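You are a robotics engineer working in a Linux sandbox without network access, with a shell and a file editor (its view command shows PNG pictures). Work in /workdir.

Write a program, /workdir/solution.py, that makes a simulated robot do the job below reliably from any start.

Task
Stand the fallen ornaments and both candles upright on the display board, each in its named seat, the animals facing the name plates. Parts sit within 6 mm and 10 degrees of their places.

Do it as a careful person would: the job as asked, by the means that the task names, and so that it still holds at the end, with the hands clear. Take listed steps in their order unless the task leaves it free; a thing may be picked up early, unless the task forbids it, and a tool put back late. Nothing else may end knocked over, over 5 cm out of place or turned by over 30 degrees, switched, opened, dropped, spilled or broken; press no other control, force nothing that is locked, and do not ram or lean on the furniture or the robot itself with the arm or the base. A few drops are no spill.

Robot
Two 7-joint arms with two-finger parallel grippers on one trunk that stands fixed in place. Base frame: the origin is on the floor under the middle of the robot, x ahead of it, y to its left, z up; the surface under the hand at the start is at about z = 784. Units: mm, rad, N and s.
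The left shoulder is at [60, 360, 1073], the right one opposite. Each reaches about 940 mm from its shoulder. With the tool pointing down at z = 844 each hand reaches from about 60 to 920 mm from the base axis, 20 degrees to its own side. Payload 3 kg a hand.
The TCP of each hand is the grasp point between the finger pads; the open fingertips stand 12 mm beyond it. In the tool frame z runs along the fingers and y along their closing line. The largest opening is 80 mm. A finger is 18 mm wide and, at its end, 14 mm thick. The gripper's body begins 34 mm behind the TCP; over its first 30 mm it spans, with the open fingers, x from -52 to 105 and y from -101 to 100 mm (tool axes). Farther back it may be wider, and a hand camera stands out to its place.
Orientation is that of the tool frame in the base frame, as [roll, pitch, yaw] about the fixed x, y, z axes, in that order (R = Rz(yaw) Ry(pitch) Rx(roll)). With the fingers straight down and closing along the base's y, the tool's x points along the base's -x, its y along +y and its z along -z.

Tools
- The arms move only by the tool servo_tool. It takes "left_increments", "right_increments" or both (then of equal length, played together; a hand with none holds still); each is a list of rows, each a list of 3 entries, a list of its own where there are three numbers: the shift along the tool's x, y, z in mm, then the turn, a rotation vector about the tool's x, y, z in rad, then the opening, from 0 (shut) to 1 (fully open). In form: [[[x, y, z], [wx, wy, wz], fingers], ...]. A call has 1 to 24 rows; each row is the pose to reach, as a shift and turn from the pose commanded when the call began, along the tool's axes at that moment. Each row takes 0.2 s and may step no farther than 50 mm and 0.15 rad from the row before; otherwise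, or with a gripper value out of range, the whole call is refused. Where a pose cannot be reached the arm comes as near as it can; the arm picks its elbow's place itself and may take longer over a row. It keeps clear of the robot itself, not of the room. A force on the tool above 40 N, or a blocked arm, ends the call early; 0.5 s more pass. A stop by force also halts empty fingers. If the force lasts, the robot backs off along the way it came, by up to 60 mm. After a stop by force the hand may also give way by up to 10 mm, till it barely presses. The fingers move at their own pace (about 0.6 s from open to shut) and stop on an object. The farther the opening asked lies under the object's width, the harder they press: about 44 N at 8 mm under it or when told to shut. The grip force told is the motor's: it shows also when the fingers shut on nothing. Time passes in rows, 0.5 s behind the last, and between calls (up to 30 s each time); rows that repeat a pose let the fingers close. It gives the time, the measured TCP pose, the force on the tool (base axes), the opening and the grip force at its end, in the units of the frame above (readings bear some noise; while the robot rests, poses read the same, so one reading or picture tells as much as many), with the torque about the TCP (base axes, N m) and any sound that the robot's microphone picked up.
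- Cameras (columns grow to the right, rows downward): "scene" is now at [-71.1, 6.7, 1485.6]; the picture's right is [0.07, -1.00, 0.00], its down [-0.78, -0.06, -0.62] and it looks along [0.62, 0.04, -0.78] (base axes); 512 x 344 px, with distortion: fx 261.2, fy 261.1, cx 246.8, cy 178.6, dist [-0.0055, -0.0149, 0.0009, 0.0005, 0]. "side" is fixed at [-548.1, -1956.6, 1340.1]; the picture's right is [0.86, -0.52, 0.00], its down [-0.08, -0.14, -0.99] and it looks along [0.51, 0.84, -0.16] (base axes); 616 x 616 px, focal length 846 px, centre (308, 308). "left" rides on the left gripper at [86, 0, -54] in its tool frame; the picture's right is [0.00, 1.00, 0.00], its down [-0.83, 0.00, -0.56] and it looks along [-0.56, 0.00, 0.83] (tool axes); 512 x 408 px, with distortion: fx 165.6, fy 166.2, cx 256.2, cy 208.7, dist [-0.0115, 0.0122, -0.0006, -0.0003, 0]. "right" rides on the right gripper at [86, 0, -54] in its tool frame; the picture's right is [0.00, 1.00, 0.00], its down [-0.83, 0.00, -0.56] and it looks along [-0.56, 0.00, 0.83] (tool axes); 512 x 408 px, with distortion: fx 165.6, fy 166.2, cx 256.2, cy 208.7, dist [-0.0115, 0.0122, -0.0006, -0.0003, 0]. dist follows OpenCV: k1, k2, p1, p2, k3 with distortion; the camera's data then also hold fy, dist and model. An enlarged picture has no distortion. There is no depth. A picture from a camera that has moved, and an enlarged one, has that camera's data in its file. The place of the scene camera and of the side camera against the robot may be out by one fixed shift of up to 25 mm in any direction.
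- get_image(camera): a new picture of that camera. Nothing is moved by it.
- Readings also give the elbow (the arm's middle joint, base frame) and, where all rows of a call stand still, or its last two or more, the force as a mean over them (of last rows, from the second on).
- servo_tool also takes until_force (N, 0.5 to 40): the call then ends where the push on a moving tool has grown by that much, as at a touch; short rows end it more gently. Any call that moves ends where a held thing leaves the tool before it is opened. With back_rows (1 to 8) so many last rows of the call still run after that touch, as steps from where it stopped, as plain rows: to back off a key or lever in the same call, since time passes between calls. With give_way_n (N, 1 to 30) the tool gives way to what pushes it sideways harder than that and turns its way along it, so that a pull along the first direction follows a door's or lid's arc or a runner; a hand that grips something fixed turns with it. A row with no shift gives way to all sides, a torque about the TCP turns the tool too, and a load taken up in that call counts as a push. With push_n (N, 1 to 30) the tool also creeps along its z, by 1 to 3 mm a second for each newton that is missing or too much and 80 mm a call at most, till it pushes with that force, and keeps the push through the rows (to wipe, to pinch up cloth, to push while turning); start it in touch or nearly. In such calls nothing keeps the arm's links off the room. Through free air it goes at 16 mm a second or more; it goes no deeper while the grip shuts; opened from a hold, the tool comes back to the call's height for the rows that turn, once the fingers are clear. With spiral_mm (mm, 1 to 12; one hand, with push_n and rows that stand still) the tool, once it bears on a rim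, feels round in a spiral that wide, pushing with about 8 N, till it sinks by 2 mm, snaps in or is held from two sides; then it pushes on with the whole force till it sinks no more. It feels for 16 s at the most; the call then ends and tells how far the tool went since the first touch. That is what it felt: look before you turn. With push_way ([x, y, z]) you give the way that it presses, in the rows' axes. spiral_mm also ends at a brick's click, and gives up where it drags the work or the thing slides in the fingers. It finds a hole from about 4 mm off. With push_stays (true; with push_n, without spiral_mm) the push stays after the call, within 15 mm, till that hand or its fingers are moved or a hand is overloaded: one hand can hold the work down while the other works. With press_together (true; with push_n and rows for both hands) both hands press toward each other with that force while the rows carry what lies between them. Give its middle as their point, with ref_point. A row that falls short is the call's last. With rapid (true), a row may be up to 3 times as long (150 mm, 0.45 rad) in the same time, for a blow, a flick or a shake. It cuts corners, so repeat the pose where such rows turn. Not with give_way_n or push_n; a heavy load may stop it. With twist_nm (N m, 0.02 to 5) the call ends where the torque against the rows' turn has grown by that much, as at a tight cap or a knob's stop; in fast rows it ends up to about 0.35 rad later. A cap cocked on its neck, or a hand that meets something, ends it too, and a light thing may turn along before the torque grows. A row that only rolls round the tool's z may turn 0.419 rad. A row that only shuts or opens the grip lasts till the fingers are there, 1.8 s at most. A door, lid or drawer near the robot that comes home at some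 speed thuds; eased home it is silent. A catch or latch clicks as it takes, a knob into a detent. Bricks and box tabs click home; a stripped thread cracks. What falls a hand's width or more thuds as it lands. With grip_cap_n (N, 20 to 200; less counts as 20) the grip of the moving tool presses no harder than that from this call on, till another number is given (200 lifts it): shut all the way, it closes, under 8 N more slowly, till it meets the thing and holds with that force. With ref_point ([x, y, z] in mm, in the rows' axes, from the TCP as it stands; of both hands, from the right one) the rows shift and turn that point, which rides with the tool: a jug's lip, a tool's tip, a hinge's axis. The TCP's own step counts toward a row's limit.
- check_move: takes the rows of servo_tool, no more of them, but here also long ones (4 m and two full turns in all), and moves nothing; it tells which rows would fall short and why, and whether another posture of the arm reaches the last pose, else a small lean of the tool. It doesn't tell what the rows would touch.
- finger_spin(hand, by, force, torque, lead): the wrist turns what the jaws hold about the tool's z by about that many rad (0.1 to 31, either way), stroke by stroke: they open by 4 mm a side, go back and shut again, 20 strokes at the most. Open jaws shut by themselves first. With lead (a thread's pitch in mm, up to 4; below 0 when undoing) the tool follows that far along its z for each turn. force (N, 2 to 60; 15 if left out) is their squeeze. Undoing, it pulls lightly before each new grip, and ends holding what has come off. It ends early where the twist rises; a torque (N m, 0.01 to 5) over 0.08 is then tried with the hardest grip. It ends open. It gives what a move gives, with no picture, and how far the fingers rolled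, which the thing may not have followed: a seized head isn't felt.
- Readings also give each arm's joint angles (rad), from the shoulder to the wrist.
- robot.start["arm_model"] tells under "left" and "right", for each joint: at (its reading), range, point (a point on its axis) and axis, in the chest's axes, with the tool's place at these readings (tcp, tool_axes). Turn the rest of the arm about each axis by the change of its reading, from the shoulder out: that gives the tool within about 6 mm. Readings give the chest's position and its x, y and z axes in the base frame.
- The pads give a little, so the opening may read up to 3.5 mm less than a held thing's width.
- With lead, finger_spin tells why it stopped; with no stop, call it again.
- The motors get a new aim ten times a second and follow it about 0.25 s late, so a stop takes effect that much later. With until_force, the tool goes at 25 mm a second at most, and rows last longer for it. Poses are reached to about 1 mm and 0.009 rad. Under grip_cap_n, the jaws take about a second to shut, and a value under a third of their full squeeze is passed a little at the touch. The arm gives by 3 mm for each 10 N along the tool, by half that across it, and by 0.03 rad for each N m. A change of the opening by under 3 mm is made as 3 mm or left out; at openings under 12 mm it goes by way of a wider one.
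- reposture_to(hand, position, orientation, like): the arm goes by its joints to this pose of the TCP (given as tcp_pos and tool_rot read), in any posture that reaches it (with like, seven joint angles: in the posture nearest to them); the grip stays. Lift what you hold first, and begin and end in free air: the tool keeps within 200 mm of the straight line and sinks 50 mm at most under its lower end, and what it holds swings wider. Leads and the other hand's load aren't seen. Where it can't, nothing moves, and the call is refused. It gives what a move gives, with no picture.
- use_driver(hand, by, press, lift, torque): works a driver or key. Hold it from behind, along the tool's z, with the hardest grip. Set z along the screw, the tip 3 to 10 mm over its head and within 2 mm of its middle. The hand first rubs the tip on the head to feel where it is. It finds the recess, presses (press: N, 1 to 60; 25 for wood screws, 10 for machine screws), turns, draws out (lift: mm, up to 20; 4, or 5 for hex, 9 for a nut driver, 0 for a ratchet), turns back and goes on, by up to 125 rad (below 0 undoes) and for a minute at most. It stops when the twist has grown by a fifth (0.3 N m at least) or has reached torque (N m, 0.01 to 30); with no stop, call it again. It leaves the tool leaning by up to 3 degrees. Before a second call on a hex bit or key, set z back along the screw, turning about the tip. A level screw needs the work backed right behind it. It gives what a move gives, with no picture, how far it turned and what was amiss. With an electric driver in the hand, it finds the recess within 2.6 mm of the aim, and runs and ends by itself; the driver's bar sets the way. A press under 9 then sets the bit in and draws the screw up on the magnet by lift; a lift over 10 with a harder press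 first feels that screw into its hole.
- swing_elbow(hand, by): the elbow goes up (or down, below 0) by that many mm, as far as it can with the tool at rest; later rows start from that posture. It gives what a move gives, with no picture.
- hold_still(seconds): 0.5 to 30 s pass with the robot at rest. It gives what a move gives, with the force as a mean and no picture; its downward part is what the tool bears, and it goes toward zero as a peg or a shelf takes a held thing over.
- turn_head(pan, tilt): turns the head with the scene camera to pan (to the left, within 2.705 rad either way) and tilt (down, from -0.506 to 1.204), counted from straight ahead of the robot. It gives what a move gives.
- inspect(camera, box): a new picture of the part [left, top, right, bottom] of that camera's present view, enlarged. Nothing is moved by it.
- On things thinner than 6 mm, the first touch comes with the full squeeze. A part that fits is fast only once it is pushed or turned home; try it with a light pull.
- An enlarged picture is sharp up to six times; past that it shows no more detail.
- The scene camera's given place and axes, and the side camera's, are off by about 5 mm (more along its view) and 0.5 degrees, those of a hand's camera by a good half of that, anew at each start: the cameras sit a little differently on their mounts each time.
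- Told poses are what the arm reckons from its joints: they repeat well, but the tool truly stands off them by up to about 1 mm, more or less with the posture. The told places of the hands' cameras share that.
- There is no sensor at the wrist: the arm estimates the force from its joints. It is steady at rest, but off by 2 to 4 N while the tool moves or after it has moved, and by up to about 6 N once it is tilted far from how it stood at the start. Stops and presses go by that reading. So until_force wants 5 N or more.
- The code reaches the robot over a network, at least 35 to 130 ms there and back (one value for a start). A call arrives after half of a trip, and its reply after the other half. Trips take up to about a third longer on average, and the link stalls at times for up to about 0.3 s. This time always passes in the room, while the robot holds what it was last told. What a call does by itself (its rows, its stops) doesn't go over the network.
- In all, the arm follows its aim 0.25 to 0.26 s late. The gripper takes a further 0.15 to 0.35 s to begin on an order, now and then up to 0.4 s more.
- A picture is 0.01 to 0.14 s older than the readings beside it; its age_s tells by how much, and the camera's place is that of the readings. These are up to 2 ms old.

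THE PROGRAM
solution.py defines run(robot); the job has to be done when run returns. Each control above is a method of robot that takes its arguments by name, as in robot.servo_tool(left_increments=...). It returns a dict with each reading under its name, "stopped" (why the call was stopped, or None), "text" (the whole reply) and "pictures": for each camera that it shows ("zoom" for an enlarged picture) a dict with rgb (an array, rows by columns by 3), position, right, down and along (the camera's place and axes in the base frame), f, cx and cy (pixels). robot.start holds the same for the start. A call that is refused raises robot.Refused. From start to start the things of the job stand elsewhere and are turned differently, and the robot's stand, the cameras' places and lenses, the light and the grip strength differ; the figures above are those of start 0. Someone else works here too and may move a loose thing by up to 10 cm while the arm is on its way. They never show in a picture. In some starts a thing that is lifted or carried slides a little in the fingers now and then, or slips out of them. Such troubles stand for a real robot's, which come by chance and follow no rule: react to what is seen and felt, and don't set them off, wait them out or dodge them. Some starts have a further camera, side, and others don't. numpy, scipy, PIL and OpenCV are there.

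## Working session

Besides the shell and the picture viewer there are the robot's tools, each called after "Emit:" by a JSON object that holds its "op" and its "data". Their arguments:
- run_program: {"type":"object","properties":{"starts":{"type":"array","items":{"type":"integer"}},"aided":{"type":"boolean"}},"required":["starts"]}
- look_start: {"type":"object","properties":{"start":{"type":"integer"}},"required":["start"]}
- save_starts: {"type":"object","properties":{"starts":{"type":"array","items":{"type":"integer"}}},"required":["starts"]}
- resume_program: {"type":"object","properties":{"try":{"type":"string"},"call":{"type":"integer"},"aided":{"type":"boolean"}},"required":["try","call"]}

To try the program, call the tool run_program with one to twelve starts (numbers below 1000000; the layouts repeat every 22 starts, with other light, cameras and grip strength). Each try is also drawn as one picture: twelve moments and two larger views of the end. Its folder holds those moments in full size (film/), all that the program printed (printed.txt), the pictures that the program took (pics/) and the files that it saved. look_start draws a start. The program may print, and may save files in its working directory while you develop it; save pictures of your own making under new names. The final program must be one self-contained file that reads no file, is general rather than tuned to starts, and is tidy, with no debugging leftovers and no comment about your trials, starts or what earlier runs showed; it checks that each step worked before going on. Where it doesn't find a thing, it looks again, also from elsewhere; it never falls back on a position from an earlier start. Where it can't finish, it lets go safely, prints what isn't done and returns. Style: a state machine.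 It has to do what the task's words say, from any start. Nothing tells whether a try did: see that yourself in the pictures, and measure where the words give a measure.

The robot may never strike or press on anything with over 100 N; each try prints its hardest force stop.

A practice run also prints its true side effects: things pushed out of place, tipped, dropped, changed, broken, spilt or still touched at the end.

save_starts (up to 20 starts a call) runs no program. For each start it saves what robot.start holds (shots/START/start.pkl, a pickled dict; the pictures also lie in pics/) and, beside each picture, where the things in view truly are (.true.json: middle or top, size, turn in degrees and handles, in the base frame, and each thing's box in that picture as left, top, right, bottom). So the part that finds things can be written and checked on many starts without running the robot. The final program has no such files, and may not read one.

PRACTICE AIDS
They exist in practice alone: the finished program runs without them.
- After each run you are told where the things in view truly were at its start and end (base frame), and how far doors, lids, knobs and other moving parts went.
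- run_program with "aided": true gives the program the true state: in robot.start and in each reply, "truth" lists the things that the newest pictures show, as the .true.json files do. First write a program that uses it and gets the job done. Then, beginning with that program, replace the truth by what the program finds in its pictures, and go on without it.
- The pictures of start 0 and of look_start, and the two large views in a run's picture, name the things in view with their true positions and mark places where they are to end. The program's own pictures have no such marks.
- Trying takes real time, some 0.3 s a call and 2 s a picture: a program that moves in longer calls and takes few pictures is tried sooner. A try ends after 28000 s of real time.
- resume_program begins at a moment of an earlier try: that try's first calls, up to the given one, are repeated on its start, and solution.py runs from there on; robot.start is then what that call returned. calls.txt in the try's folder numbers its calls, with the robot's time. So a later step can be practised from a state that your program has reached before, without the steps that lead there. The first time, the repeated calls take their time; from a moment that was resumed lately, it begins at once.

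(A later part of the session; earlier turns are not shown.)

View /workdir/viz/m.png

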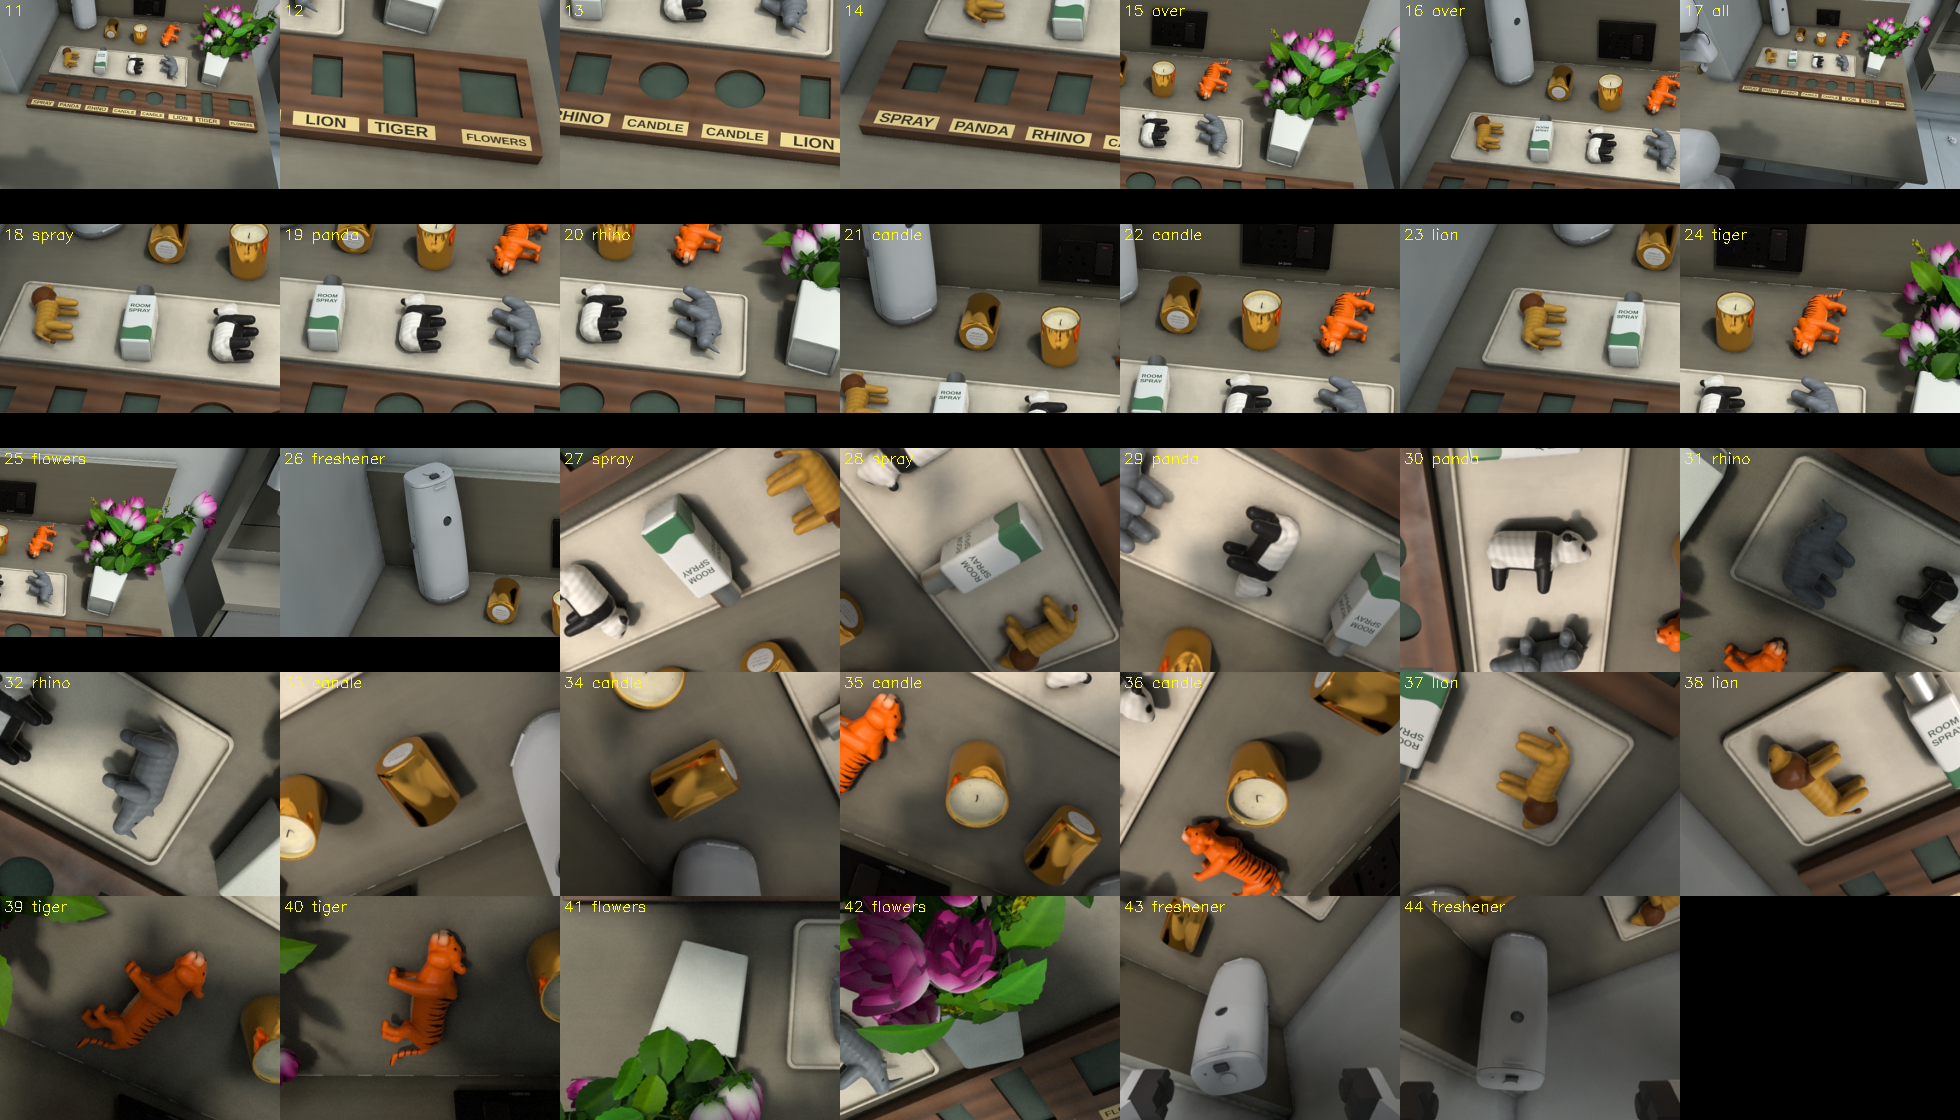

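Emit:
{"op": "run_program", "data": {"starts": [2,12,18,19,27], "aided": true}}

```text
start 2: the program ran to its end; ended at 147 s after 98 calls; force stops 0; side effects: none; picture: runs/014_start2/film.png
truly, at the start (base frame, mm): room spray bottle middle [681.0, 213.0, 806.0], turned -84.0 degrees; toy panda middle [680.0, 98.0, 807.0], turned -1.0 degrees; toy rhino middle [681.0, -20.0, 809.0], turned -171.0 degrees; gold candle middle [822.0, 230.0, 809.0], turned -84.0 degrees; gold candle middle [816.0, 81.0, 815.0], turned -113.0 degrees; toy lion middle [678.0, 325.0, 803.0], turned 6.0 degrees; toy tiger middle [851.0, -22.0, 801.0], turned 164.0 degrees; artificial flower pot middle [763.0, -225.0, 877.0], turned -104.0 degrees; lighter trigger middle [472.0, 893.0, 794.0], slid to -0.0 (shut 0.0, open 7.0); display board middle [518.0, 65.0, 792.0], turned -90.0 degrees; candle snuffer middle [537.0, 708.0, 802.0], turned -88.0 degrees; gas lighter middle [475.0, 862.0, 794.0], turned -90.0 degrees
truly, at the end (base frame, mm): room spray bottle middle [681.0, 213.0, 806.0], turned -84.0 degrees; toy panda middle [680.0, 98.0, 807.0], turned -1.0 degrees; toy rhino middle [681.0, -20.0, 809.0], turned -171.0 degrees; gold candle middle [822.0, 230.0, 809.0], turned -84.0 degrees; gold candle middle [816.0, 81.0, 815.0], turned -113.0 degrees; toy lion middle [678.0, 325.0, 803.0], turned 6.0 degrees; toy tiger middle [851.0, -22.0, 801.0], turned 164.0 degrees; artificial flower pot middle [763.0, -225.0, 877.0], turned -104.0 degrees; air freshener lid catch middle [847.0, 329.0, 992.0], slid to -0.0 (shut 0.0, open 4.0); spray button middle [858.0, 342.0, 996.0], slid to -0.0 (shut 0.0, open 2.0); air freshener lid middle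 [840.0, 321.0, 892.0], turned to -0.0 degrees (shut 0.0, open 92.0); air freshener middle [853.0, 336.0, 890.0], turned -40.0 degrees; refill can middle [857.0, 338.0, 867.0], turned -34.0 degrees; flat tray middle [680.0, 152.0, 788.0], turned -89.0 degrees; socket switch middle [941.0, 53.0, 854.0], turned to -6.0 degrees (shut -6.0, open 6.0); display board middle [518.0, 65.0, 792.0], turned -90.0 degrees
truly, parts that move: lighter trigger slides from 0 (shut) to 7 (open) mm: -0 at the start, -0 to -0 on the way, -0 at the end; air freshener lid turns from 0 (shut) to 92 (open) degrees: -0 at the start, -0 to -0 on the way, -0 at the end; air freshener lid catch slides from 0 (shut) to 4 (open) mm: -0 at the start, -0 to -0 on the way, -0 at the end; socket switch turns from -6 (shut) to 6 (open) degrees: -6 at the start, -6 to -6 on the way, -6 at the end; spray button slides from 0 (shut) to 2 (open) mm: -0 at the start, -0 to -0 on the way, -0 at the end; air freshener switch slides from 0 (shut) to 14 (open) mm: 0 at the start, 0 to 0 on the way, 0 at the end; small spray bottle trigger turns from 0 (shut) to 20 (open) degrees: -0 at the start, -0 to -0 on the way, -0 at the end

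start 12: the program ran to its end; ended at 153 s after 98 calls; force stops 0; side effects: none; picture: runs/014_start12/film.png
truly, at the start (base frame, mm): room spray bottle middle [674.0, 41.0, 806.0], turned -85.0 degrees; toy panda middle [672.0, -75.0, 807.0], turned -2.0 degrees; toy rhino middle [671.0, -192.0, 809.0], turned -172.0 degrees; gold candle middle [813.0, 4.0, 809.0], turned -55.0 degrees; gold candle middle [792.0, -79.0, 815.0], turned -85.0 degrees; toy lion middle [672.0, 152.0, 803.0], turned 6.0 degrees; toy tiger middle [863.0, -181.0, 801.0], turned 155.0 degrees; artificial flower pot middle [763.0, -375.0, 877.0], turned -104.0 degrees; air freshener lid catch middle [867.0, 165.0, 992.0], slid to -0.0 (shut 0.0, open 4.0); spray button middle [885.0, 165.0, 996.0], slid to -0.0 (shut 0.0, open 2.0); air freshener lid middle [857.0, 164.0, 892.0], turned to -0.0 degrees (shut 0.0, open 92.0); air freshener middle [877.0, 165.0, 890.0], turned -89.0 degrees; refill can middle [881.0, 164.0, 867.0], turned -82.0 degrees; flat tray middle [672.0, -20.0, 788.0], turned -90.0 degrees; display board middle [518.0, -85.0, 792.0], turned -90.0 degrees
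truly, at the end (base frame, mm): room spray bottle middle [674.0, 41.0, 806.0], turned -85.0 degrees; toy panda middle [672.0, -75.0, 807.0], turned -2.0 degrees; toy rhino middle [671.0, -192.0, 809.0], turned -172.0 degrees; gold candle middle [813.0, 4.0, 809.0], turned -55.0 degrees; gold candle middle [792.0, -79.0, 815.0], turned -85.0 degrees; toy lion middle [672.0, 152.0, 803.0], turned 6.0 degrees; toy tiger middle [863.0, -181.0, 801.0], turned 155.0 degrees; artificial flower pot middle [763.0, -375.0, 877.0], turned -104.0 degrees; air freshener lid catch middle [867.0, 165.0, 992.0], slid to -0.0 (shut 0.0, open 4.0); spray button middle [885.0, 165.0, 996.0], slid to -0.0 (shut 0.0, open 2.0); air freshener lid middle [857.0, 164.0, 892.0], turned to -0.0 degrees (shut 0.0, open 92.0); air freshener middle [877.0, 165.0, 890.0], turned -89.0 degrees; refill can middle [881.0, 164.0, 867.0], turned -82.0 degrees; flat tray middle [672.0, -20.0, 788.0], turned -90.0 degrees
truly, parts that move: air freshener lid catch slides from 0 (shut) to 4 (open) mm: -0 at the start, -0 to -0 on the way, -0 at the end; spray button slides from 0 (shut) to 2 (open) mm: -0 at the start, -0 to -0 on the way, -0 at the end; air freshener lid turns from 0 (shut) to 92 (open) degrees: -0 at the start, -0 to -0 on the way, -0 at the end; socket switch turns from -6 (shut) to 6 (open) degrees: -6 at the start, -6 to -6 on the way, -6 at the end; air freshener switch slides from 0 (shut) to 14 (open) mm: 0 at the start, 0 to 0 on the way, 0 at the end

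start 18: the program ran to its end; ended at 142 s after 94 calls; force stops 0; side effects: none; picture: runs/014_start18/film.png
truly, at the start (base frame, mm): room spray bottle middle [674.0, 141.0, 806.0], turned -85.0 degrees; toy panda middle [672.0, 25.0, 807.0], turned -2.0 degrees; toy rhino middle [671.0, -92.0, 809.0], turned -172.0 degrees; gold candle middle [836.0, 146.0, 809.0], turned -91.0 degrees; gold candle middle [792.0, 58.0, 815.0], turned -86.0 degrees; toy lion middle [672.0, 252.0, 803.0], turned 6.0 degrees; toy tiger middle [872.0, -87.0, 801.0], turned 167.0 degrees; artificial flower pot middle [763.0, -275.0, 877.0], turned -104.0 degrees; lighter trigger middle [472.0, 843.0, 794.0], slid to -0.0 (shut 0.0, open 7.0); gas lighter middle [475.0, 812.0, 794.0], turned -90.0 degrees; candle snuffer middle [537.0, 658.0, 802.0], turned -88.0 degrees; display board middle [518.0, 15.0, 792.0], turned -90.0 degrees; flat tray middle [672.0, 80.0, 788.0], turned -90.0 degrees; top desk drawer middle [389.0, 766.0, 647.0], slid to 0.0 (shut 0.0, open 360.0)
truly, at the end (base frame, mm): room spray bottle middle [674.0, 141.0, 806.0], turned -85.0 degrees; toy panda middle [672.0, 25.0, 807.0], turned -2.0 degrees; toy rhino middle [671.0, -92.0, 809.0], turned -172.0 degrees; gold candle middle [836.0, 146.0, 809.0], turned -91.0 degrees; gold candle middle [792.0, 58.0, 815.0], turned -86.0 degrees; toy lion middle [672.0, 252.0, 803.0], turned 6.0 degrees; toy tiger middle [872.0, -87.0, 801.0], turned 167.0 degrees; artificial flower pot middle [763.0, -275.0, 877.0], turned -104.0 degrees; air freshener lid catch middle [824.0, 251.0, 992.0], slid to -0.0 (shut 0.0, open 4.0); spray button middle [838.0, 260.0, 996.0], slid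 to -0.0 (shut 0.0, open 2.0); air freshener lid middle [815.0, 246.0, 892.0], turned to -0.0 degrees (shut 0.0, open 92.0); air freshener middle [832.0, 256.0, 890.0], turned -58.0 degrees; refill can middle [836.0, 257.0, 867.0], turned -52.0 degrees; socket switch middle [941.0, 3.0, 854.0], turned to -6.0 degrees (shut -6.0, open 6.0); flat tray middle [672.0, 80.0, 788.0], turned -90.0 degrees; display board middle [518.0, 15.0, 792.0], turned -90.0 degrees
truly, parts that move: lighter trigger slides from 0 (shut) to 7 (open) mm: -0 at the start, -0 to -0 on the way, -0 at the end; top desk drawer slides from 0 (shut) to 360 (open) mm: 0 at the start, 0 to 0 on the way, 0 at the end; small spray bottle trigger turns from 0 (shut) to 20 (open) degrees: -0 at the start, -0 to -0 on the way, -0 at the end; air freshener lid catch slides from 0 (shut) to 4 (open) mm: -0 at the start, -0 to -0 on the way, -0 at the end; air freshener lid turns from 0 (shut) to 92 (open) degrees: -0 at the start, -0 to -0 on the way, -0 at the end; spray button slides from 0 (shut) to 2 (open) mm: -0 at the start, -0 to -0 on the way, -0 at the end; air freshener switch slides from 0 (shut) to 14 (open) mm: 0 at the start, 0 to 0 on the way, 0 at the end; socket switch turns from -6 (shut) to 6 (open) degrees: -6 at the start, -6 to -6 on the way, -6 at the end

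start 19: the program ran to its end; ended at 135 s after 89 calls; force stops 0; side effects: none; picture: runs/014_start19/film.png
truly, at the start (base frame, mm): room spray bottle middle [682.0, 238.0, 806.0], turned -85.0 degrees; toy panda middle [680.0, 123.0, 807.0], turned -2.0 degrees; toy rhino middle [679.0, 5.0, 809.0], turned -172.0 degrees; gold candle middle [806.0, 238.0, 809.0], turned -84.0 degrees; gold candle middle [793.0, 157.0, 815.0], turned -89.0 degrees; toy lion middle [681.0, 350.0, 803.0], turned 6.0 degrees; toy tiger middle [853.0, 14.0, 801.0], turned 168.0 degrees; artificial flower pot middle [763.0, -175.0, 877.0], turned -104.0 degrees; display board middle [518.0, 115.0, 792.0], turned -90.0 degrees; lighter trigger middle [472.0, 943.0, 794.0], slid to -0.0 (shut 0.0, open 7.0); candle snuffer middle [537.0, 758.0, 802.0], turned -88.0 degrees; gas lighter middle [475.0, 912.0, 794.0], turned -90.0 degrees; flat tray middle [680.0, 177.0, 788.0], turned -90.0 degrees; top desk drawer middle [389.0, 866.0, 647.0], slid to 0.0 (shut 0.0, open 360.0)
truly, at the end (base frame, mm): room spray bottle middle [682.0, 238.0, 806.0], turned -85.0 degrees; toy panda middle [680.0, 123.0, 807.0], turned -2.0 degrees; toy rhino middle [679.0, 5.0, 809.0], turned -172.0 degrees; gold candle middle [806.0, 238.0, 809.0], turned -84.0 degrees; gold candle middle [793.0, 157.0, 815.0], turned -89.0 degrees; toy lion middle [681.0, 350.0, 803.0], turned 6.0 degrees; toy tiger middle [853.0, 14.0, 801.0], turned 168.0 degrees; artificial flower pot middle [763.0, -175.0, 877.0], turned -104.0 degrees; air freshener lid catch middle [843.0, 446.0, 992.0], slid to -0.0 (shut 0.0, open 4.0); spray button middle [857.0, 455.0, 996.0], slid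 to -0.0 (shut 0.0, open 2.0); air freshener lid middle [834.0, 440.0, 892.0], turned to -0.0 degrees (shut 0.0, open 92.0); flat tray middle [680.0, 177.0, 788.0], turned -90.0 degrees; socket switch middle [941.0, 103.0, 854.0], turned to -6.0 degrees (shut -6.0, open 6.0); air freshener middle [850.0, 451.0, 890.0], turned -55.0 degrees; refill can middle [854.0, 452.0, 867.0], turned -49.0 degrees; display board middle [518.0, 115.0, 792.0], turned -90.0 degrees
truly, parts that move: lighter trigger slides from 0 (shut) to 7 (open) mm: -0 at the start, -0 to -0 on the way, -0 at the end; top desk drawer slides from 0 (shut) to 360 (open) mm: 0 at the start, 0 to 0 on the way, 0 at the end; air freshener lid turns from 0 (shut) to 92 (open) degrees: -0 at the start, -0 to -0 on the way, -0 at the end; socket switch turns from -6 (shut) to 6 (open) degrees: -6 at the start, -6 to -6 on the way, -6 at the end; air freshener lid catch slides from 0 (shut) to 4 (open) mm: -0 at the start, -0 to -0 on the way, -0 at the end; spray button slides from 0 (shut) to 2 (open) mm: -0 at the start, -0 to -0 on the way, -0 at the end; air freshener switch slides from 0 (shut) to 14 (open) mm: 0 at the start, 0 to 0 on the way, 0 at the end; small spray bottle trigger turns from 0 (shut) to 20 (open) degrees: -0 at the start, -0 to -0 on the way, -0 at the end

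start 27: the program ran to its end; ended at 143 s after 100 calls; force stops 0; side effects: none; picture: runs/014_start27/film.png
truly, at the start (base frame, mm): room spray bottle middle [677.0, 185.0, 806.0], turned -84.0 degrees; toy panda middle [677.0, 70.0, 807.0], turned -1.0 degrees; toy rhino middle [678.0, -48.0, 809.0], turned -171.0 degrees; gold candle middle [841.0, 238.0, 809.0], turned -116.0 degrees; gold candle middle [798.0, 65.0, 815.0], turned -94.0 degrees; toy lion middle [674.0, 297.0, 803.0], turned 6.0 degrees; toy tiger middle [869.0, -29.0, 801.0], turned 165.0 degrees; artificial flower pot middle [763.0, -225.0, 877.0], turned -104.0 degrees; lighter trigger middle [472.0, 893.0, 794.0], slid to -0.0 (shut 0.0, open 7.0); candle snuffer middle [537.0, 708.0, 802.0], turned -88.0 degrees; gas lighter middle [475.0, 862.0, 794.0], turned -90.0 degrees; display board middle [518.0, 65.0, 792.0], turned -90.0 degrees
truly, at the end (base frame, mm): room spray bottle middle [677.0, 185.0, 806.0], turned -84.0 degrees; toy panda middle [677.0, 70.0, 807.0], turned -1.0 degrees; toy rhino middle [678.0, -48.0, 809.0], turned -171.0 degrees; gold candle middle [841.0, 238.0, 809.0], turned -116.0 degrees; gold candle middle [798.0, 65.0, 815.0], turned -94.0 degrees; toy lion middle [674.0, 297.0, 803.0], turned 6.0 degrees; toy tiger middle [869.0, -29.0, 801.0], turned 165.0 degrees; artificial flower pot middle [763.0, -225.0, 877.0], turned -104.0 degrees; air freshener lid catch middle [872.0, 378.0, 992.0], slid to -0.0 (shut 0.0, open 4.0); spray button middle [888.0, 373.0, 996.0], slid to -0.0 (shut 0.0, open 2.0); air freshener lid middle [861.0, 381.0, 892.0], turned to -0.0 degrees (shut 0.0, open 92.0); air freshener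 middle [881.0, 375.0, 890.0], turned -106.0 degrees; socket switch middle [941.0, 53.0, 854.0], turned to -6.0 degrees (shut -6.0, open 6.0); flat tray middle [676.0, 124.0, 788.0], turned -89.0 degrees; refill can middle [884.0, 373.0, 867.0], turned -100.0 degrees; display board middle [518.0, 65.0, 792.0], turned -90.0 degrees
truly, parts that move: lighter trigger slides from 0 (shut) to 7 (open) mm: -0 at the start, -0 to -0 on the way, -0 at the end; air freshener lid turns from 0 (shut) to 92 (open) degrees: -0 at the start, -0 to -0 on the way, -0 at the end; socket switch turns from -6 (shut) to 6 (open) degrees: -6 at the start, -6 to -6 on the way, -6 at the end; air freshener lid catch slides from 0 (shut) to 4 (open) mm: -0 at the start, -0 to -0 on the way, -0 at the end; spray button slides from 0 (shut) to 2 (open) mm: -0 at the start, -0 to -0 on the way, -0 at the end; small spray bottle trigger turns from 0 (shut) to 20 (open) degrees: -0 at the start, -0 to -0 on the way, -0 at the end
```

```bash
cd /workdir; for r in runs/01[4-8]*; do echo $r; head -1 $r/log.txt; grep -c . $r/log.txt; grep "no look" $r/log.txt; tail -1 $r/log.txt; done; cat tools/fitlib.py | head -80
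```

```text
runs/014_start12
board [517.11 -84.47 801.     0.01  -0.03  -0.05] [('left', array([ 1.53,  2.52, -3.76,  0.06,  0.21,  0.3 ]), array([ 0.  ,  0.01, -0.01])), ('right', array([ 1.82, -2.79,  1.02,  0.08, -0.2 ,  0.3 ]), array([ 0.  ,  0.07, -0.04])), ('scene', array([ 1.07, 11.94, -7.44, -0.24,  0.54,  0.15]), array([ 0.  ,  0.01, -0.01]))] 39.433326959609985 48.4
20
110.74112868309021
runs/014_start18
board [517.76  15.32 800.56   0.    -0.03   0.08] [('left', array([-0.01, -0.82, -4.01,  0.37,  0.14, -0.04]), array([ 0.  ,  0.05, -0.04])), ('right', array([-0.52, -1.  ,  2.12,  0.65,  0.29,  0.07]), array([ 0.  , -0.01,  0.01])), ('scene', array([14.53, -6.01, -0.5 , -0.37,  0.16, -0.21]), array([ 0.  ,  0.03, -0.04]))] 44.34774136543274 54.4
20
107.45928192138672
runs/014_start19
board [518.33 115.25 800.75   0.    -0.03  -0.07] [('left', array([ 0.56,  2.77,  6.99,  0.3 , -0.31, -0.14]), array([0.  , 0.02, 0.01])), ('right', array([-0.88,  1.39,  6.85,  0.33,  0.24, -0.25]), array([ 0.  , -0.04,  0.05])), ('scene', array([-23.17,  -9.24, -11.57,   0.07,   0.42,  -0.44]), array([0.  , 0.02, 0.01]))] 43.54854416847229 52.3
20
104.13782215118408
runs/014_start2
board [517.61  65.1  801.53  -0.    -0.03   0.09] [('left', array([ 0.97, -0.36,  3.09,  0.13, -0.11, -0.24]), array([ 0.  ,  0.01, -0.01])), ('right', array([-2.89,  1.23,  7.74,  0.25,  0.24, -0.39]), array([ 0.  ,  0.  , -0.01])), ('scene', array([  2.35, -16.84,   4.42,  -0.65,   0.17,   0.46]), array([ 0.  ,  0.  , -0.02]))] 39.95485544204712 48.0
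20
109.61981225013733
runs/014_start27
board [517.99  65.32 800.57   0.01  -0.03   0.14] [('left', array([-0.34,  1.54,  1.77,  0.85,  0.01, -0.05]), array([ 0.  ,  0.03, -0.03])), ('right', array([-3.47,  2.98,  1.97,  0.52,  0.18,  0.18]), array([ 0.  ,  0.01, -0.02])), ('scene', array([  8.4 , -20.65,  19.05,  -0.54,   0.46,  -0.6 ]), array([ 0.  , -0.03,  0.01]))] 43.56402111053467 50.2
20
108.90075993537903
import sys; sys.path.insert(0,'/workdir/tools')
from cam import *
from scipy import ndimage as ndi
from scipy.optimize import least_squares
def expand(spec):
    """-> spheres (n,4), part index, colours, and linear map from the free parameters"""
    S=[];I=[];C=[];M=[];k=0
    for col,mode,sp in spec:
        if mode<2: groups=[[np.diag([1,s,1,1.])] for s in ((1,-1) if mode else (1,))]
        elif mode==2: groups=[[np.array([[math.cos(a),0,0,0],[math.sin(a),0,0,0],[0,0,1,0],[0,0,0,1]]) for a in np.arange(32)*np.pi/16]]
        else: groups=[[np.array([[a,0,0,0],[b,0,0,0],[0,0,1,0],[0,0,0,1.]]) for a in(-1,1) for b in(-1,1)]]
        for g in groups:
            for A in g:
                for j,s in enumerate(sp): S.append(A@np.array(s,float)); I.append(len(C)); M.append((k+j,A))
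            C.append(col)
        k+=len(sp)
    L=np.zeros((len(S),4,4*k))
    for i,(j,A) in enumerate(M): L[i,:,4*j:4*j+4]=A
    return np.array(S),np.array(I),C,L
ANG=np.arange(64)*np.pi/32; DIRS=np.c_[np.cos(ANG),np.sin(ANG)]
def support(c,r):
    a=c[:,:2]@DIRS.T; z=c[:,2:3]; r=r[:,None]
    return (a*z+r*np.sqrt(np.maximum(a*a+z*z-r*r,0)))/(z*z-r*r)
def outline(S,I,Tc,step=2.0,hide=()):
    """Tc: body->camera. returns xy (normalised), 2d normal, plane normal m (camera), spheres a,b, weight t, part"""
    c=apply(Tc,S[:,:3]); rho=support(c,S[:,3]); out=[]; hull=[]
    for p in range(I.max()+1):
        idx=np.flatnonzero(I==p); j=idx[rho[idx].argmax(0)]; h=rho[j,np.arange(64)]; hull.append(h)
        m=np.c_[DIRS,-h]/np.sqrt(1+h*h)[:,None]; P=c[j]+m*S[j,3:]; xy=P[:,:2]/P[:,2:]
        d=np.roll(xy,-1,0)-xy; L=np.linalg.norm(d,axis=1)*P[:,2]; cum=np.r_[0,np.cumsum(L)]
        s=np.arange(step/2,cum[-1],step); k=np.searchsorted(cum,s)-1; t=(s-cum[k])/L[k]; k2=(k+1)%64
        Q=P[k]*(1-t[:,None])+P[k2]*t[:,None]; n=np.c_[d[k,1],-d[k,0]]; n/=np.linalg.norm(n,axis=1)[:,None]
        out.append(np.c_[Q,n,j[k],j[k2],t,np.full(len(t),p)])
    o=np.vstack(out); xy=o[:,:2]/o[:,2:3]; dd=((xy@DIRS.T)[:,None]-np.array(hull)[None]).max(2)*o[:,2:3]
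    dd[np.arange(len(o)),o[:,8].astype(int)]=9; keep=dd.min(1)>-0.05
    for H in hide:
        if H[:,2].min()>8: keep&=((xy@DIRS.T)-support(H,np.full(len(H),1.5)).max(0)).max(1)>0
    return o[keep]
def feat(p):
    if 'feat' not in p:
        l=np.log(cv2.GaussianBlur(p['rgb'].astype(np.float32),(0,0),0.8)+12)
        p['feat']=np.dstack([l.mean(2),2.5*(l[...,0]-l[...,1]),2*(l[...,2]-l[...,1])])
    return p['feat']
def fingers(p):
    out=[]; Ci=inv(camT(p))
    for T,w in ((p['TL'],p['wl']),(p['TR'],p['wr'])):
        for s in(-1,1):
            for box in ([(9,0,-6),(9,0,12),(9,14,12),(10,14,-6)],[(10,8,-4),(10,14,-4),(12,26,-22),(12,8,-22),(12,26,-36),(12,8,-36)]):
                out.append(apply(Ci@T,[(a*x,s*(w/2+y),z) for x,y,z in box for a in(-1,1)]))
        B=apply(Ci@T,[(a*24,b*101,z) for a in(-1,1) for b in(-1,1) for z in(-34,-40 if np.linalg.norm(T[:3,3]-p['position'])<110 else -110)]); out.append(B)
    return out
def search(p,o,rng):
    xy=o[:,:2]/o[:,2:3]; n=o[:,3:5]; z=o[:,2]; s=np.arange(-rng-1,rng+1.01,.2)
    uv=(xy[:,None]+n[:,None]*(s[None,:,None]/z[:,None,None]))*p['f']+[p['cx']-.5,p['cy']-.5]
    F=cv2.remap(feat(p),uv[...,0].astype(np.float32),uv[...,1].astype(np.float32),cv2.INTER_LINEAR)
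    G=np.linalg.norm(ndi.gaussian_filter1d(F,2,axis=1,order=1),axis=2)*5; j=(G*np.exp(-.5*(s/rng)**2))[:,5:-5].argmax(1)+5; r=np.arange(len(o))
    a,b,c=G[r,j-1],G[r,j],G[r,j+1]; off=s[j]+np.clip(.5*(a-c)/np.minimum(a-2*b+c,-1e-9),-1,1)*.2
    H,W=p['rgb'].shape[:2]; ok=(uv.min((1,2))>1)&(uv[...,0].max(1)<W-2)&(uv[...,1].max(1)<H-2)
    return off,np.minimum(b/.15,1)*ok*(abs(off)<rng-.05)
def refine(spec,groups,ranges=(4,3,3,2,2,1.5,1.5,1.2,1.2),shape=True,prior=.6,free=None):
    """groups: list of dict(T=pose, views=[...], w=6 prior weights)"""
    S0,I,C,L=expand(spec); n=L.shape[2]; x=np.zeros(n)
    fixed=np.zeros(n); k=0
    for col,mode,sp in spec:
        for s in sp:
            if s[1]==0 and (free is None): fixed[k+1]=100
            if mode>=2: fixed[k+1]=100
            k+=4
    for g in groups: g.setdefault('T0',g['T'].copy())
    for it,rng in enumerate(ranges):
        S=S0+L@x; A=[];B=[];N=n+6*len(groups); stats=[]
        for gi,g in enumerate(groups):
            for p in g['views']:
                Tc=inv(camT(p))@g['T']; o=outline(S,I,Tc,1.5,fingers(p))
                if len(o)<5: continue
                off,w=search(p,o,rng); h=(o[:,:2]/o[:,2:3]*o[:,3:5]).sum(1); k=np.sqrt(1+h*h)
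                m=np.c_[o[:,3:5],-h]/k[:,None]@Tc[:3,:3]; Q=apply(inv(Tc),o[:,:3]); res=off/k
                J=np.zeros((len(o),N)); J[:,n+6*gi:n+6*gi+6]=np.c_[m,np.cross(Q,m)/50]
                if shape and it>=2:
                    m4=np.c_[m,np.ones(len(m))]; t=o[:,7:8]
```

```bash
cd /workdir; cat > dev/f1.py <<'E'
RUNS=['013_start1','014_start2','014_start12','014_start18','014_start19','014_start27']
def truth_of(d):
    T={}
    for r in d['views']:
        for t in r['truth'] or ():
            for n in ('lion','panda','rhino','tiger','candle','spray bottle','flower'):
                if n in t['name'] and 'snuffer' not in t['name'] and 'small' not in t['name']: T[(n.split()[0]+'s'*(n=='flower'),t['tilt']<10)]=t
            if t['name']=='air freshener': T['freshener',True]=t
    return T
def ray_to(v,p): return unit(np.array(p)-v.eye)
E
cat dev/f1.py > /tmp/a.py; cat >> /tmp/a.py <<'E'
out={}
for run in RUNS:
    d=load_rec(run); T=truth_of(d); ground=d['board'][2,3]-17
    for (n,up),t in T.items():
        s=SHAPES.get(n,FRESHENER); sv=d['of'](n,False); hv=d['of'](n,True)
        if n=='candle':
            k=int(np.argmin([np.linalg.norm(v.pixels(np.array([t['centre']]))[0]-v.size/2) for v in sv])); sv=[sv[k]]; hv=hv[2*k:2*k+2]
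        v=sv[0]; t0=time.time()
        rays=spots(v,s,3); 
        if not len(rays): print(run,n,'no spot'); continue
        ray=rays[np.argmax(rays@ray_to(v,t['centre']))]
        G=[fit(s,g,[v],LYING_PLAY,reaches=(10,6,4,3,2,2)) for g in guesses(v,s,ray,ground+2,())]; A=[agreement(s,g,v) for g in G]; g=G[np.argmax(A)]
        f=fit(s,g,hv,LYING_PLAY,reaches=(12,9,6,4,3,2,1.5,1.2))
        print(run[4:],n,np.array(A),'| scene',(apply(g,s.centre)-t['centre']).round(),'hand',(apply(f,s.centre)-t['centre']).round(1),six(f)[3:].round(),np.array([agreement(s,f,h) for h in hv]))
        out[run,n,up]=(f,[x.number for x in hv+sv])
pickle.dump(out,open('/workdir/tools/poses1.pkl','wb'))
E
tools/run.sh /tmp/a.py | sort -k2,2 -s
```

```text
start1 candle [0.82 0.77 0.81 0.56 0.51 0.48] | scene [-3. -1. -2.] hand [ 0.4 -1.7 -4.2] [-89. -14. -90.] [0.85 0.82]
start1 candle [0.78 0.62 0.39 0.62 0.38 0.26] | scene [-2. -1. -1.] hand [ 0.3 -1.1 -3.2] [  0.  -0. -18.] [0.76 0.8 ]
start2 candle [0.84 0.84 0.78 0.52 0.43 0.51] | scene [-4. -1.  0.] hand [-0.2 -0.8 -1.8] [-88. -13. -84.] [0.84 0.81]
start2 candle [0.76 0.61 0.4  0.63 0.38 0.28] | scene [-2. -0.  1.] hand [ 0.8 -0.3 -1.3] [ 0.  0. -0.] [0.74 0.78]
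start12 candle [0.84 0.59 0.73 0.42 0.52 0.43] | scene [-1.  0. -1.] hand [ 2.7  2.6 -6.9] [-84.  14. -53.] [0.61 0.72]
start12 candle [0.83 0.63 0.67 0.39 0.42 0.33] | scene [-2. -1.  1.] hand [-1.6 -1.2 -0.1] [ -4.   2. -20.] [0.65 0.67]
start18 candle [0.8  0.73 0.79 0.48 0.59 0.5 ] | scene [-2.  0. -1.] hand [ 0.5 -0.  -3.7] [-90.  12. -92.] [0.85 0.81]
start18 candle [0.83 0.64 0.64 0.42 0.38 0.27] | scene [-2.  0.  1.] hand [ 0.3  0.4 -2.5] [  0.  -0. -26.] [0.78 0.79]
start19 candle [0.85 0.71 0.75 0.51 0.54 0.46] | scene [-3. -2.  0.] hand [ 2.  -1.5 -3.9] [-89. -10. -84.] [0.81 0.81]
start19 candle [0.79 0.63 0.63 0.37 0.37 0.37] | scene [-2. -1.  1.] hand [ 0.8 -1.  -2.4] [ 0. -0. -9.] [0.8 0.8]
start27 candle [0.85 0.65 0.85 0.58 0.5  0.58] | scene [-3. -1. -2.] hand [ 0.6  0.1 -3.7] [ -90.    7. -116.] [0.85 0.87]
start27 candle [0.81 0.65 0.41 0.65 0.37 0.25] | scene [-3. -0.  0.] hand [ 0.  -1.  -2.5] [  0.   0. -20.] [0.75 0.79]
start1 flowers [0.73 0.54 0.76 0.44 0.38 0.36] | scene [-104.   67.  -63.] hand [-105.7   68.2  -65.2] [26. 85. 12.] [0.75 0.2 ]
start2 flowers [0.73 0.51 0.74 0.43 0.35 0.42] | scene [-104.   67.  -61.] hand [-103.2   71.3  -65.9] [57. 79. 44.] [0.86 0.43]
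start12 flowers [0.82 0.61 0.5  0.64 0.38 0.5 ] | scene [-107.   68.  -59.] hand [-106.    68.4  -65. ] [ 7. 85. -7.] [0.93 0.  ]
start18 flowers [0.79 0.55 0.81 0.42 0.45 0.42] | scene [-105.   67.  -61.] hand [-107.   72.  -70.] [63. 80. 50.] [0.73 0.45]
start19 flowers [0.84 0.65 0.48 0.37 0.49 0.45] | scene [-107.   67.  -59.] hand [-105.7   68.7  -63.3] [18. 85.  4.] [0.83 0.11]
start27 flowers [0.82 0.53 0.56 0.5  0.5  0.43] | scene [-107.   68.  -59.] hand [-104.5   67.3  -65.4] [-12.  84. -26.] [0.88 0.  ]
start1 freshener [0.35 0.37 0.32 0.35 0.31] | scene [225.  71.   6.] hand [235.8  79.6   7.1] [ 5. 16. 58.] [0.21 0.14]
start2 freshener [0.28 0.28 0.23 0.28] | scene [261.  92.   8.] hand [265.   92.   10.6] [10. 12. 70.] [0.15 0.13]
start12 freshener [0.39 0.38 0.36 0.38 0.35] | scene [226.  34.  12.] hand [213.   31.8  12.9] [-1.  0. 48.] [0.15 0.16]
start18 freshener [0.09 0.09 0.09 0.07] | scene [ 430. -123.    7.] hand [ 430.6 -117.8    6.7] [-1. -2. 49.] [0. 0.]
start19 freshener [0.21 0.22 0.21 0.21] | scene [131. 177.   7.] hand [146.5 190.   -8.1] [ 6. -6. 14.] [0.22 0.34]
start27 freshener [0.35 0.35 0.33 0.37] | scene [219.  74.   6.] hand [213.6  68.5  -4. ] [  5. -16.  26.] [0.2  0.16]
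start1 lion [0.78 0.41 0.71 0.76 0.58 0.39] | scene [ 2. -0. -5.] hand [-0.3 -2.1 -4.8] [-86.  -1.   5.] [0.84 0.78]
start2 lion [0.78 0.41 0.72 0.78 0.58 0.39] | scene [ 2. -0. -3.] hand [-0.5 -1.2 -1.7] [-85.  -1.   6.] [0.85 0.79]
start12 lion [0.77 0.42 0.72 0.76 0.55 0.44] | scene [ 3.  0. -3.] hand [ 0.4  0.6 -3.1] [-85.  -1.   5.] [0.86 0.85]
start18 lion [0.78 0.4  0.78 0.72 0.56 0.37] | scene [ 3.  1. -4.] hand [ 0.3 -0.1 -3.5] [-86.  -1.   6.] [0.83 0.83]
start19 lion [0.77 0.41 0.64 0.72 0.57 0.4 ] | scene [ 3. -1. -4.] hand [ 1.4 -1.7 -2.7] [-86.  -1.   5.] [0.84 0.85]
start27 lion [0.78 0.4  0.59 0.57 0.42 0.37] | scene [ 2.  0. -4.] hand [ 0.7 -0.7 -3.8] [-85.  -1.   6.] [0.79 0.84]
start1 panda [0.68 0.57 0.43 0.51 0.4  0.45] | scene [-0. -1. -2.] hand [-0.  -1.9 -5. ] [-106.   -2.   -2.] [0.79 0.57]
start2 panda [0.67 0.67 0.42 0.37 0.42 0.35] | scene [-0. -0. -0.] hand [ 0.1 -0.7 -2.5] [-105.   -2.   -1.] [0.78 0.61]
start12 panda [0.66 0.56 0.33 0.4  0.42 0.44] | scene [-2.  0. -0.] hand [-0.6  1.2 -3.1] [-104.   -3.   -2.] [0.69 0.56]
start18 panda [0.65 0.56 0.4  0.4  0.42 0.46] | scene [-1.  0. -2.] hand [ 0.5  0.2 -4.4] [-104.   -2.   -2.] [0.83 0.63]
start19 panda [0.71 0.59 0.43 0.5  0.43 0.47] | scene [-0. -1. -1.] hand [ 0.9 -0.3 -3.7] [-105.   -2.   -2.] [0.74 0.68]
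start27 panda [0.66 0.55 0.41 0.47 0.35 0.45] | scene [-1. -0. -2.] hand [ 0.8 -0.4 -3.9] [-105.   -1.   -1.] [0.74 0.66]
start1 rhino [0.79 0.44 0.45 0.38 0.48 0.37] | scene [ 0. -1. -2.] hand [ 1.3  0.7 -6. ] [-120.   -7. -172.] [0.79 0.75]
start2 rhino [0.77 0.37 0.51 0.4  0.49 0.46] | scene [-0.  0. -1.] hand [ 0.7  0.5 -3.3] [-120.   -7. -171.] [0.79 0.73]
start12 rhino [0.77 0.39 0.6  0.43 0.39 0.35] | scene [-1. -1. -1.] hand [-1.2 -0.  -2.9] [-120.   -7. -171.] [0.72 0.83]
start18 rhino [0.77 0.42 0.43 0.46 0.42 0.4 ] | scene [ 0. -0. -2.] hand [ 0.2 -0.8 -3.9] [-120.   -7. -171.] [0.7  0.73]
start19 rhino [0.78 0.42 0.61 0.4  0.37 0.5 ] | scene [-0. -1. -1.] hand [ 0.   0.2 -3.8] [-120.   -8. -172.] [0.7  0.68]
start27 rhino [0.78 0.44 0.42 0.38 0.46 0.4 ] | scene [-0.  0. -2.] hand [-0.2 -0.2 -3.6] [-120.   -7. -171.] [0.69 0.71]
start1 spray [0.47 0.26 0.29 0.31 0.28 0.35] | scene [ 1.  0. -4.] hand [ 1.1 -1.7 -4.7] [89. -1. 95.] [0.63 0.47]
start2 spray [0.64 0.27 0.31 0.33 0.31 0.37] | scene [-5. -1. -2.] hand [-8.8 -1.2 -2.5] [90.  0. 96.] [0.54 0.48]
start12 spray [0.73 0.47 0.43 0.38 0.26 0.25] | scene [-6. -1. -2.] hand [ 0.9 -0.4 -4.2] [89.  0. 95.] [0.67 0.57]
start18 spray [0.54 0.3  0.38 0.31 0.3  0.26] | scene [ 1.  0. -3.] hand [ 0.3 -0.6 -3.1] [90.  1. 95.] [0.65 0.5 ]
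start19 spray [0.54 0.32 0.31 0.3  0.33 0.48] | scene [ 0.  1. -3.] hand [ 2.  -1.4 -3.4] [89. -0. 95.] [0.65 0.54]
start27 spray [0.64 0.32 0.33 0.32 0.35 0.31] | scene [-5. -1. -3.] hand [-7.3 -2.2 -6.4] [84.  0. 99.] [0.51 0.43]
start1 tiger [0.57 0.41 0.31 0.34 0.35 0.39] | scene [-7. -0. -0.] hand [-0.8  0.5 -5.2] [ 88.   4. 171.] [0.68 0.7 ]
start2 tiger [0.53 0.47 0.38 0.34 0.39 0.37] | scene [-9.  1.  2.] hand [-1.1  0.7 -2.9] [ 88.   4. 163.] [0.64 0.72]
start12 tiger [0.63 0.5  0.36 0.43 0.35 0.38] | scene [-7.  1.  2.] hand [-3.6  1.1 -2.3] [ 88.   3. 155.] [0.6  0.62]
start18 tiger [0.61 0.4  0.4  0.34 0.35 0.34] | scene [-6.  1.  1.] hand [-1.9  0.9 -4. ] [ 89.   4. 166.] [0.66 0.71]
start19 tiger [0.62 0.42 0.38 0.37 0.35 0.35] | scene [-6. -1.  1.] hand [-1.3  0.8 -3.6] [ 88.   4. 167.] [0.65 0.71]
start27 tiger [0.59 0.48 0.35 0.34 0.35 0.35] | scene [-7.  0.  1.] hand [-1.2  0.3 -4.1] [ 88.   4. 165.] [0.67 0.73]
```

```bash
cd /workdir; cat dev/f1.py > /tmp/a.py; cat >> /tmp/a.py <<'E'
P=pickle.load(open('/workdir/tools/poses1.pkl','rb'))
d=load_rec(RUNS[0])
for i in (1,2,7,27,28,31):
    v=d['view'](i); h=v.rec['hands'][v.camera.name][0]; print(i,six(inverse(h)@v.told),v.focal,v.middle,v.size,np.linalg.norm(v.eye-d['board'][:3,3]).round())
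for run in RUNS:
    d=load_rec(run); vs=[d['view'](i) for i,(c,t) in enumerate(d['tags']) if c!='scene']
    e0={n:six(d['cams'][n].error) for n in HANDS}
    for c in d['cams'].values(): c.error=np.eye(4)
    b,m=calibrate(d['board'],vs[:10],BOARD_PLAY,(4,4,4,.007,.007,.007))
    # residuals per view
    for n in HANDS: d['cams'][n].error=d['errors'][n]
    res=[]
    for v in vs[:10]:
        p,n,k=board_edges(d['board'],v.eye); s=v.sees(p); o,c=v.edges(p[s],n[s],1.5,k[s]); pl=k[s][:,0]<0; g=c>.5
        res.append((o[g&pl].mean(),o[g&~pl].mean(),o[g].std()))
    print(run,np.array(res).mean(0))
    b,m=calibrate(d['board'],vs,BOARD_PLAY,(4,4,4,.007,.007,.007)); print('   all views',six(b)[:3],[six(d['cams'][n].error) for n in HANDS])
E
tools/run.sh /tmp/a.py
```

```text
1 [ 86.3   -0.06 -53.7  -34.21  -0.19  89.98] 262.6 [256.2 194. ] [512 410] 276.0
2 [ 86.56  -0.4  -54.01 -34.18  -0.05  89.88] 257.6 [291.8 212.8] [512 410] 250.0
7 [ 85.2    0.35 -54.81 -34.21  -0.12  89.89] 265.8 [256.3 198.6] [512 410] 265.0
27 [ 86.15   0.09 -53.93 -34.27  -0.1   90.  ] 821.6 [259.  202.6] [512 410] 416.0
28 [ 86.37  -0.06 -53.67 -34.1    0.02  90.02] 821.6 [263.7 197.6] [512 410] 330.0
31 [ 85.67  -0.13 -54.96 -34.16  -0.09  89.94] 821.0 [248.8 197.6] [512 410] 381.0
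013_start1 [0.26 0.22 0.65]
   all views [518.29  65.11 799.41] [array([ 3.88,  2.48, -2.27,  0.42, -0.07,  0.27]), array([-0.66, -2.42, -4.6 ,  0.33, -0.2 , -0.04])]
014_start2 [0.13 0.36 0.55]
   all views [517.94  65.12 800.81] [array([ 1.18, -0.65,  3.89,  0.09, -0.16, -0.24]), array([-2.68,  0.67,  8.38,  0.17,  0.23, -0.39])]
014_start12 [0.26 0.27 0.6 ]
   all views [517.23 -84.46 801.25] [array([ 1.72,  2.62, -3.91, -0.01,  0.18,  0.36]), array([ 2.22, -2.52,  0.71,  0.05, -0.28,  0.32])]
014_start18 [0.32 0.24 0.58]
   all views [517.91  15.24 800.46] [array([ 0.13, -0.83, -3.85,  0.33,  0.1 ,  0.  ]), array([-0.43, -1.59,  2.23,  0.41,  0.26,  0.06])]
014_start19 [0.2  0.29 0.64]
   all views [518.34 115.32 800.5 ] [array([ 0.58,  2.56,  7.22,  0.29, -0.31, -0.16]), array([-0.77,  0.82,  6.96,  0.18,  0.26, -0.29])]
014_start27 [0.24 0.3  0.53]
   all views [518.    65.25 800.56] [array([-0.32,  1.36,  1.72,  0.78, -0.01, -0.05]), array([-3.39,  2.66,  1.91,  0.38,  0.16,  0.15])]
```

```bash
cd /workdir; cat dev/f1.py > /tmp/a.py; cat >> /tmp/a.py <<'E'
P=pickle.load(open('/workdir/tools/poses1.pkl','rb'))
ims=[]
for run in RUNS:
    d=load_rec(run); T=truth_of(d); row=[]
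    for key in (('candle',True),('lion',False),('panda',False),('rhino',False)):
        f,idx=P[(run,)+key]; s=SHAPES[key[0]]; f0=shifted(f,T[key]['centre']-apply(f,s.centre))
        for i in idx[:2]:
            v=d['view'](i); g=fit(s,f0,[v],np.array([5,5,.01,.01,.01,.01]),v.frame[:3,:3]); row.append(((g-f0)[:3,3]@v.frame[:3,:3])[:2])
            if run==RUNS[0]: ims.append(draw(v,s.outline(f0,v.eye)[0],380))
    print(run,np.array(row).round(1).tolist())
    row=[]
    for i,(c,t) in enumerate(d['tags']):
        if c=='scene' : continue
        v=d['view'](i); p,n,k=board_edges(d['board'],v.eye); s=v.sees(p)
        if s.sum()<40: continue
        o,c=v.edges(p[s],n[s],3,k[s]); A=np.c_[n[s]@v.frame[:3,:2],np.ones(s.sum())]; w=robust(o,c,3,1e9); row.append((i,*np.linalg.lstsq(A*w[:,None],o*w,rcond=None)[0].round(1).tolist()))
    if run in RUNS[:2]: print('    board',row)
grid(ims,4,'viz/m.png'); print('ok')
E
tools/run.sh /tmp/a.py
```

```text
013_start1 [[-1.1, -2.0], [-0.1, -0.6], [-1.7, -3.6], [2.2, -3.4], [-1.5, -3.2], [0.3, -1.0], [-0.3, -2.4], [-0.2, -2.7]]
    board [(1, -0.3, -0.0, 0.3), (2, -0.4, 0.2, 0.5), (3, -0.5, -1.5, 0.2), (4, 1.0, -0.1, 0.1), (5, -0.1, 0.2, 0.3), (6, 0.4, 0.3, 0.2), (7, 0.6, 0.8, 0.5), (8, -0.3, -0.3, 0.2), (9, -1.0, -0.6, 0.1), (10, 0.3, -0.6, 0.3), (38, 1.4, -2.0, 0.7), (42, -0.7, -1.0, 0.5)]
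014_start2 [[-0.4, -0.1], [-1.3, -0.7], [-0.7, -1.7], [1.6, -1.2], [-0.5, -1.4], [0.3, -0.8], [0.0, -1.2], [-0.1, -1.4]]
    board [(1, -0.2, 0.0, 0.2), (2, -0.4, 0.0, 0.3), (3, -0.1, -0.7, 0.2), (4, 0.5, 0.2, 0.1), (5, 0.1, -0.0, 0.2), (6, 0.2, 0.4, 0.2), (7, 0.1, 0.5, 0.4), (8, -0.3, -0.1, 0.3), (9, -0.5, -0.9, 0.2), (10, 0.6, -0.6, 0.3), (38, 1.2, -1.5, 0.7), (42, -0.9, -1.2, 0.5)]
014_start12 [[0.4, -0.2], [-1.1, -1.1], [0.2, -1.1], [0.1, -1.3], [2.2, -0.9], [0.1, -0.9], [1.2, -1.1], [0.2, -2.5]]
014_start18 [[0.6, -1.1], [0.5, -1.6], [-0.6, -1.7], [0.2, -1.0], [0.0, -1.6], [-0.9, -2.7], [-0.0, -3.2], [-0.1, -1.5]]
014_start19 [[-1.4, -1.0], [0.4, -0.1], [-2.5, -1.2], [1.9, 0.1], [-1.4, -1.4], [0.1, -1.4], [0.1, -2.2], [-0.0, -1.7]]
014_start27 [[-1.1, -1.5], [-0.7, -1.3], [-0.4, -1.5], [1.1, -1.5], [-1.4, -2.0], [-0.0, -1.4], [-0.1, -1.9], [0.3, -2.2]]
ok
```

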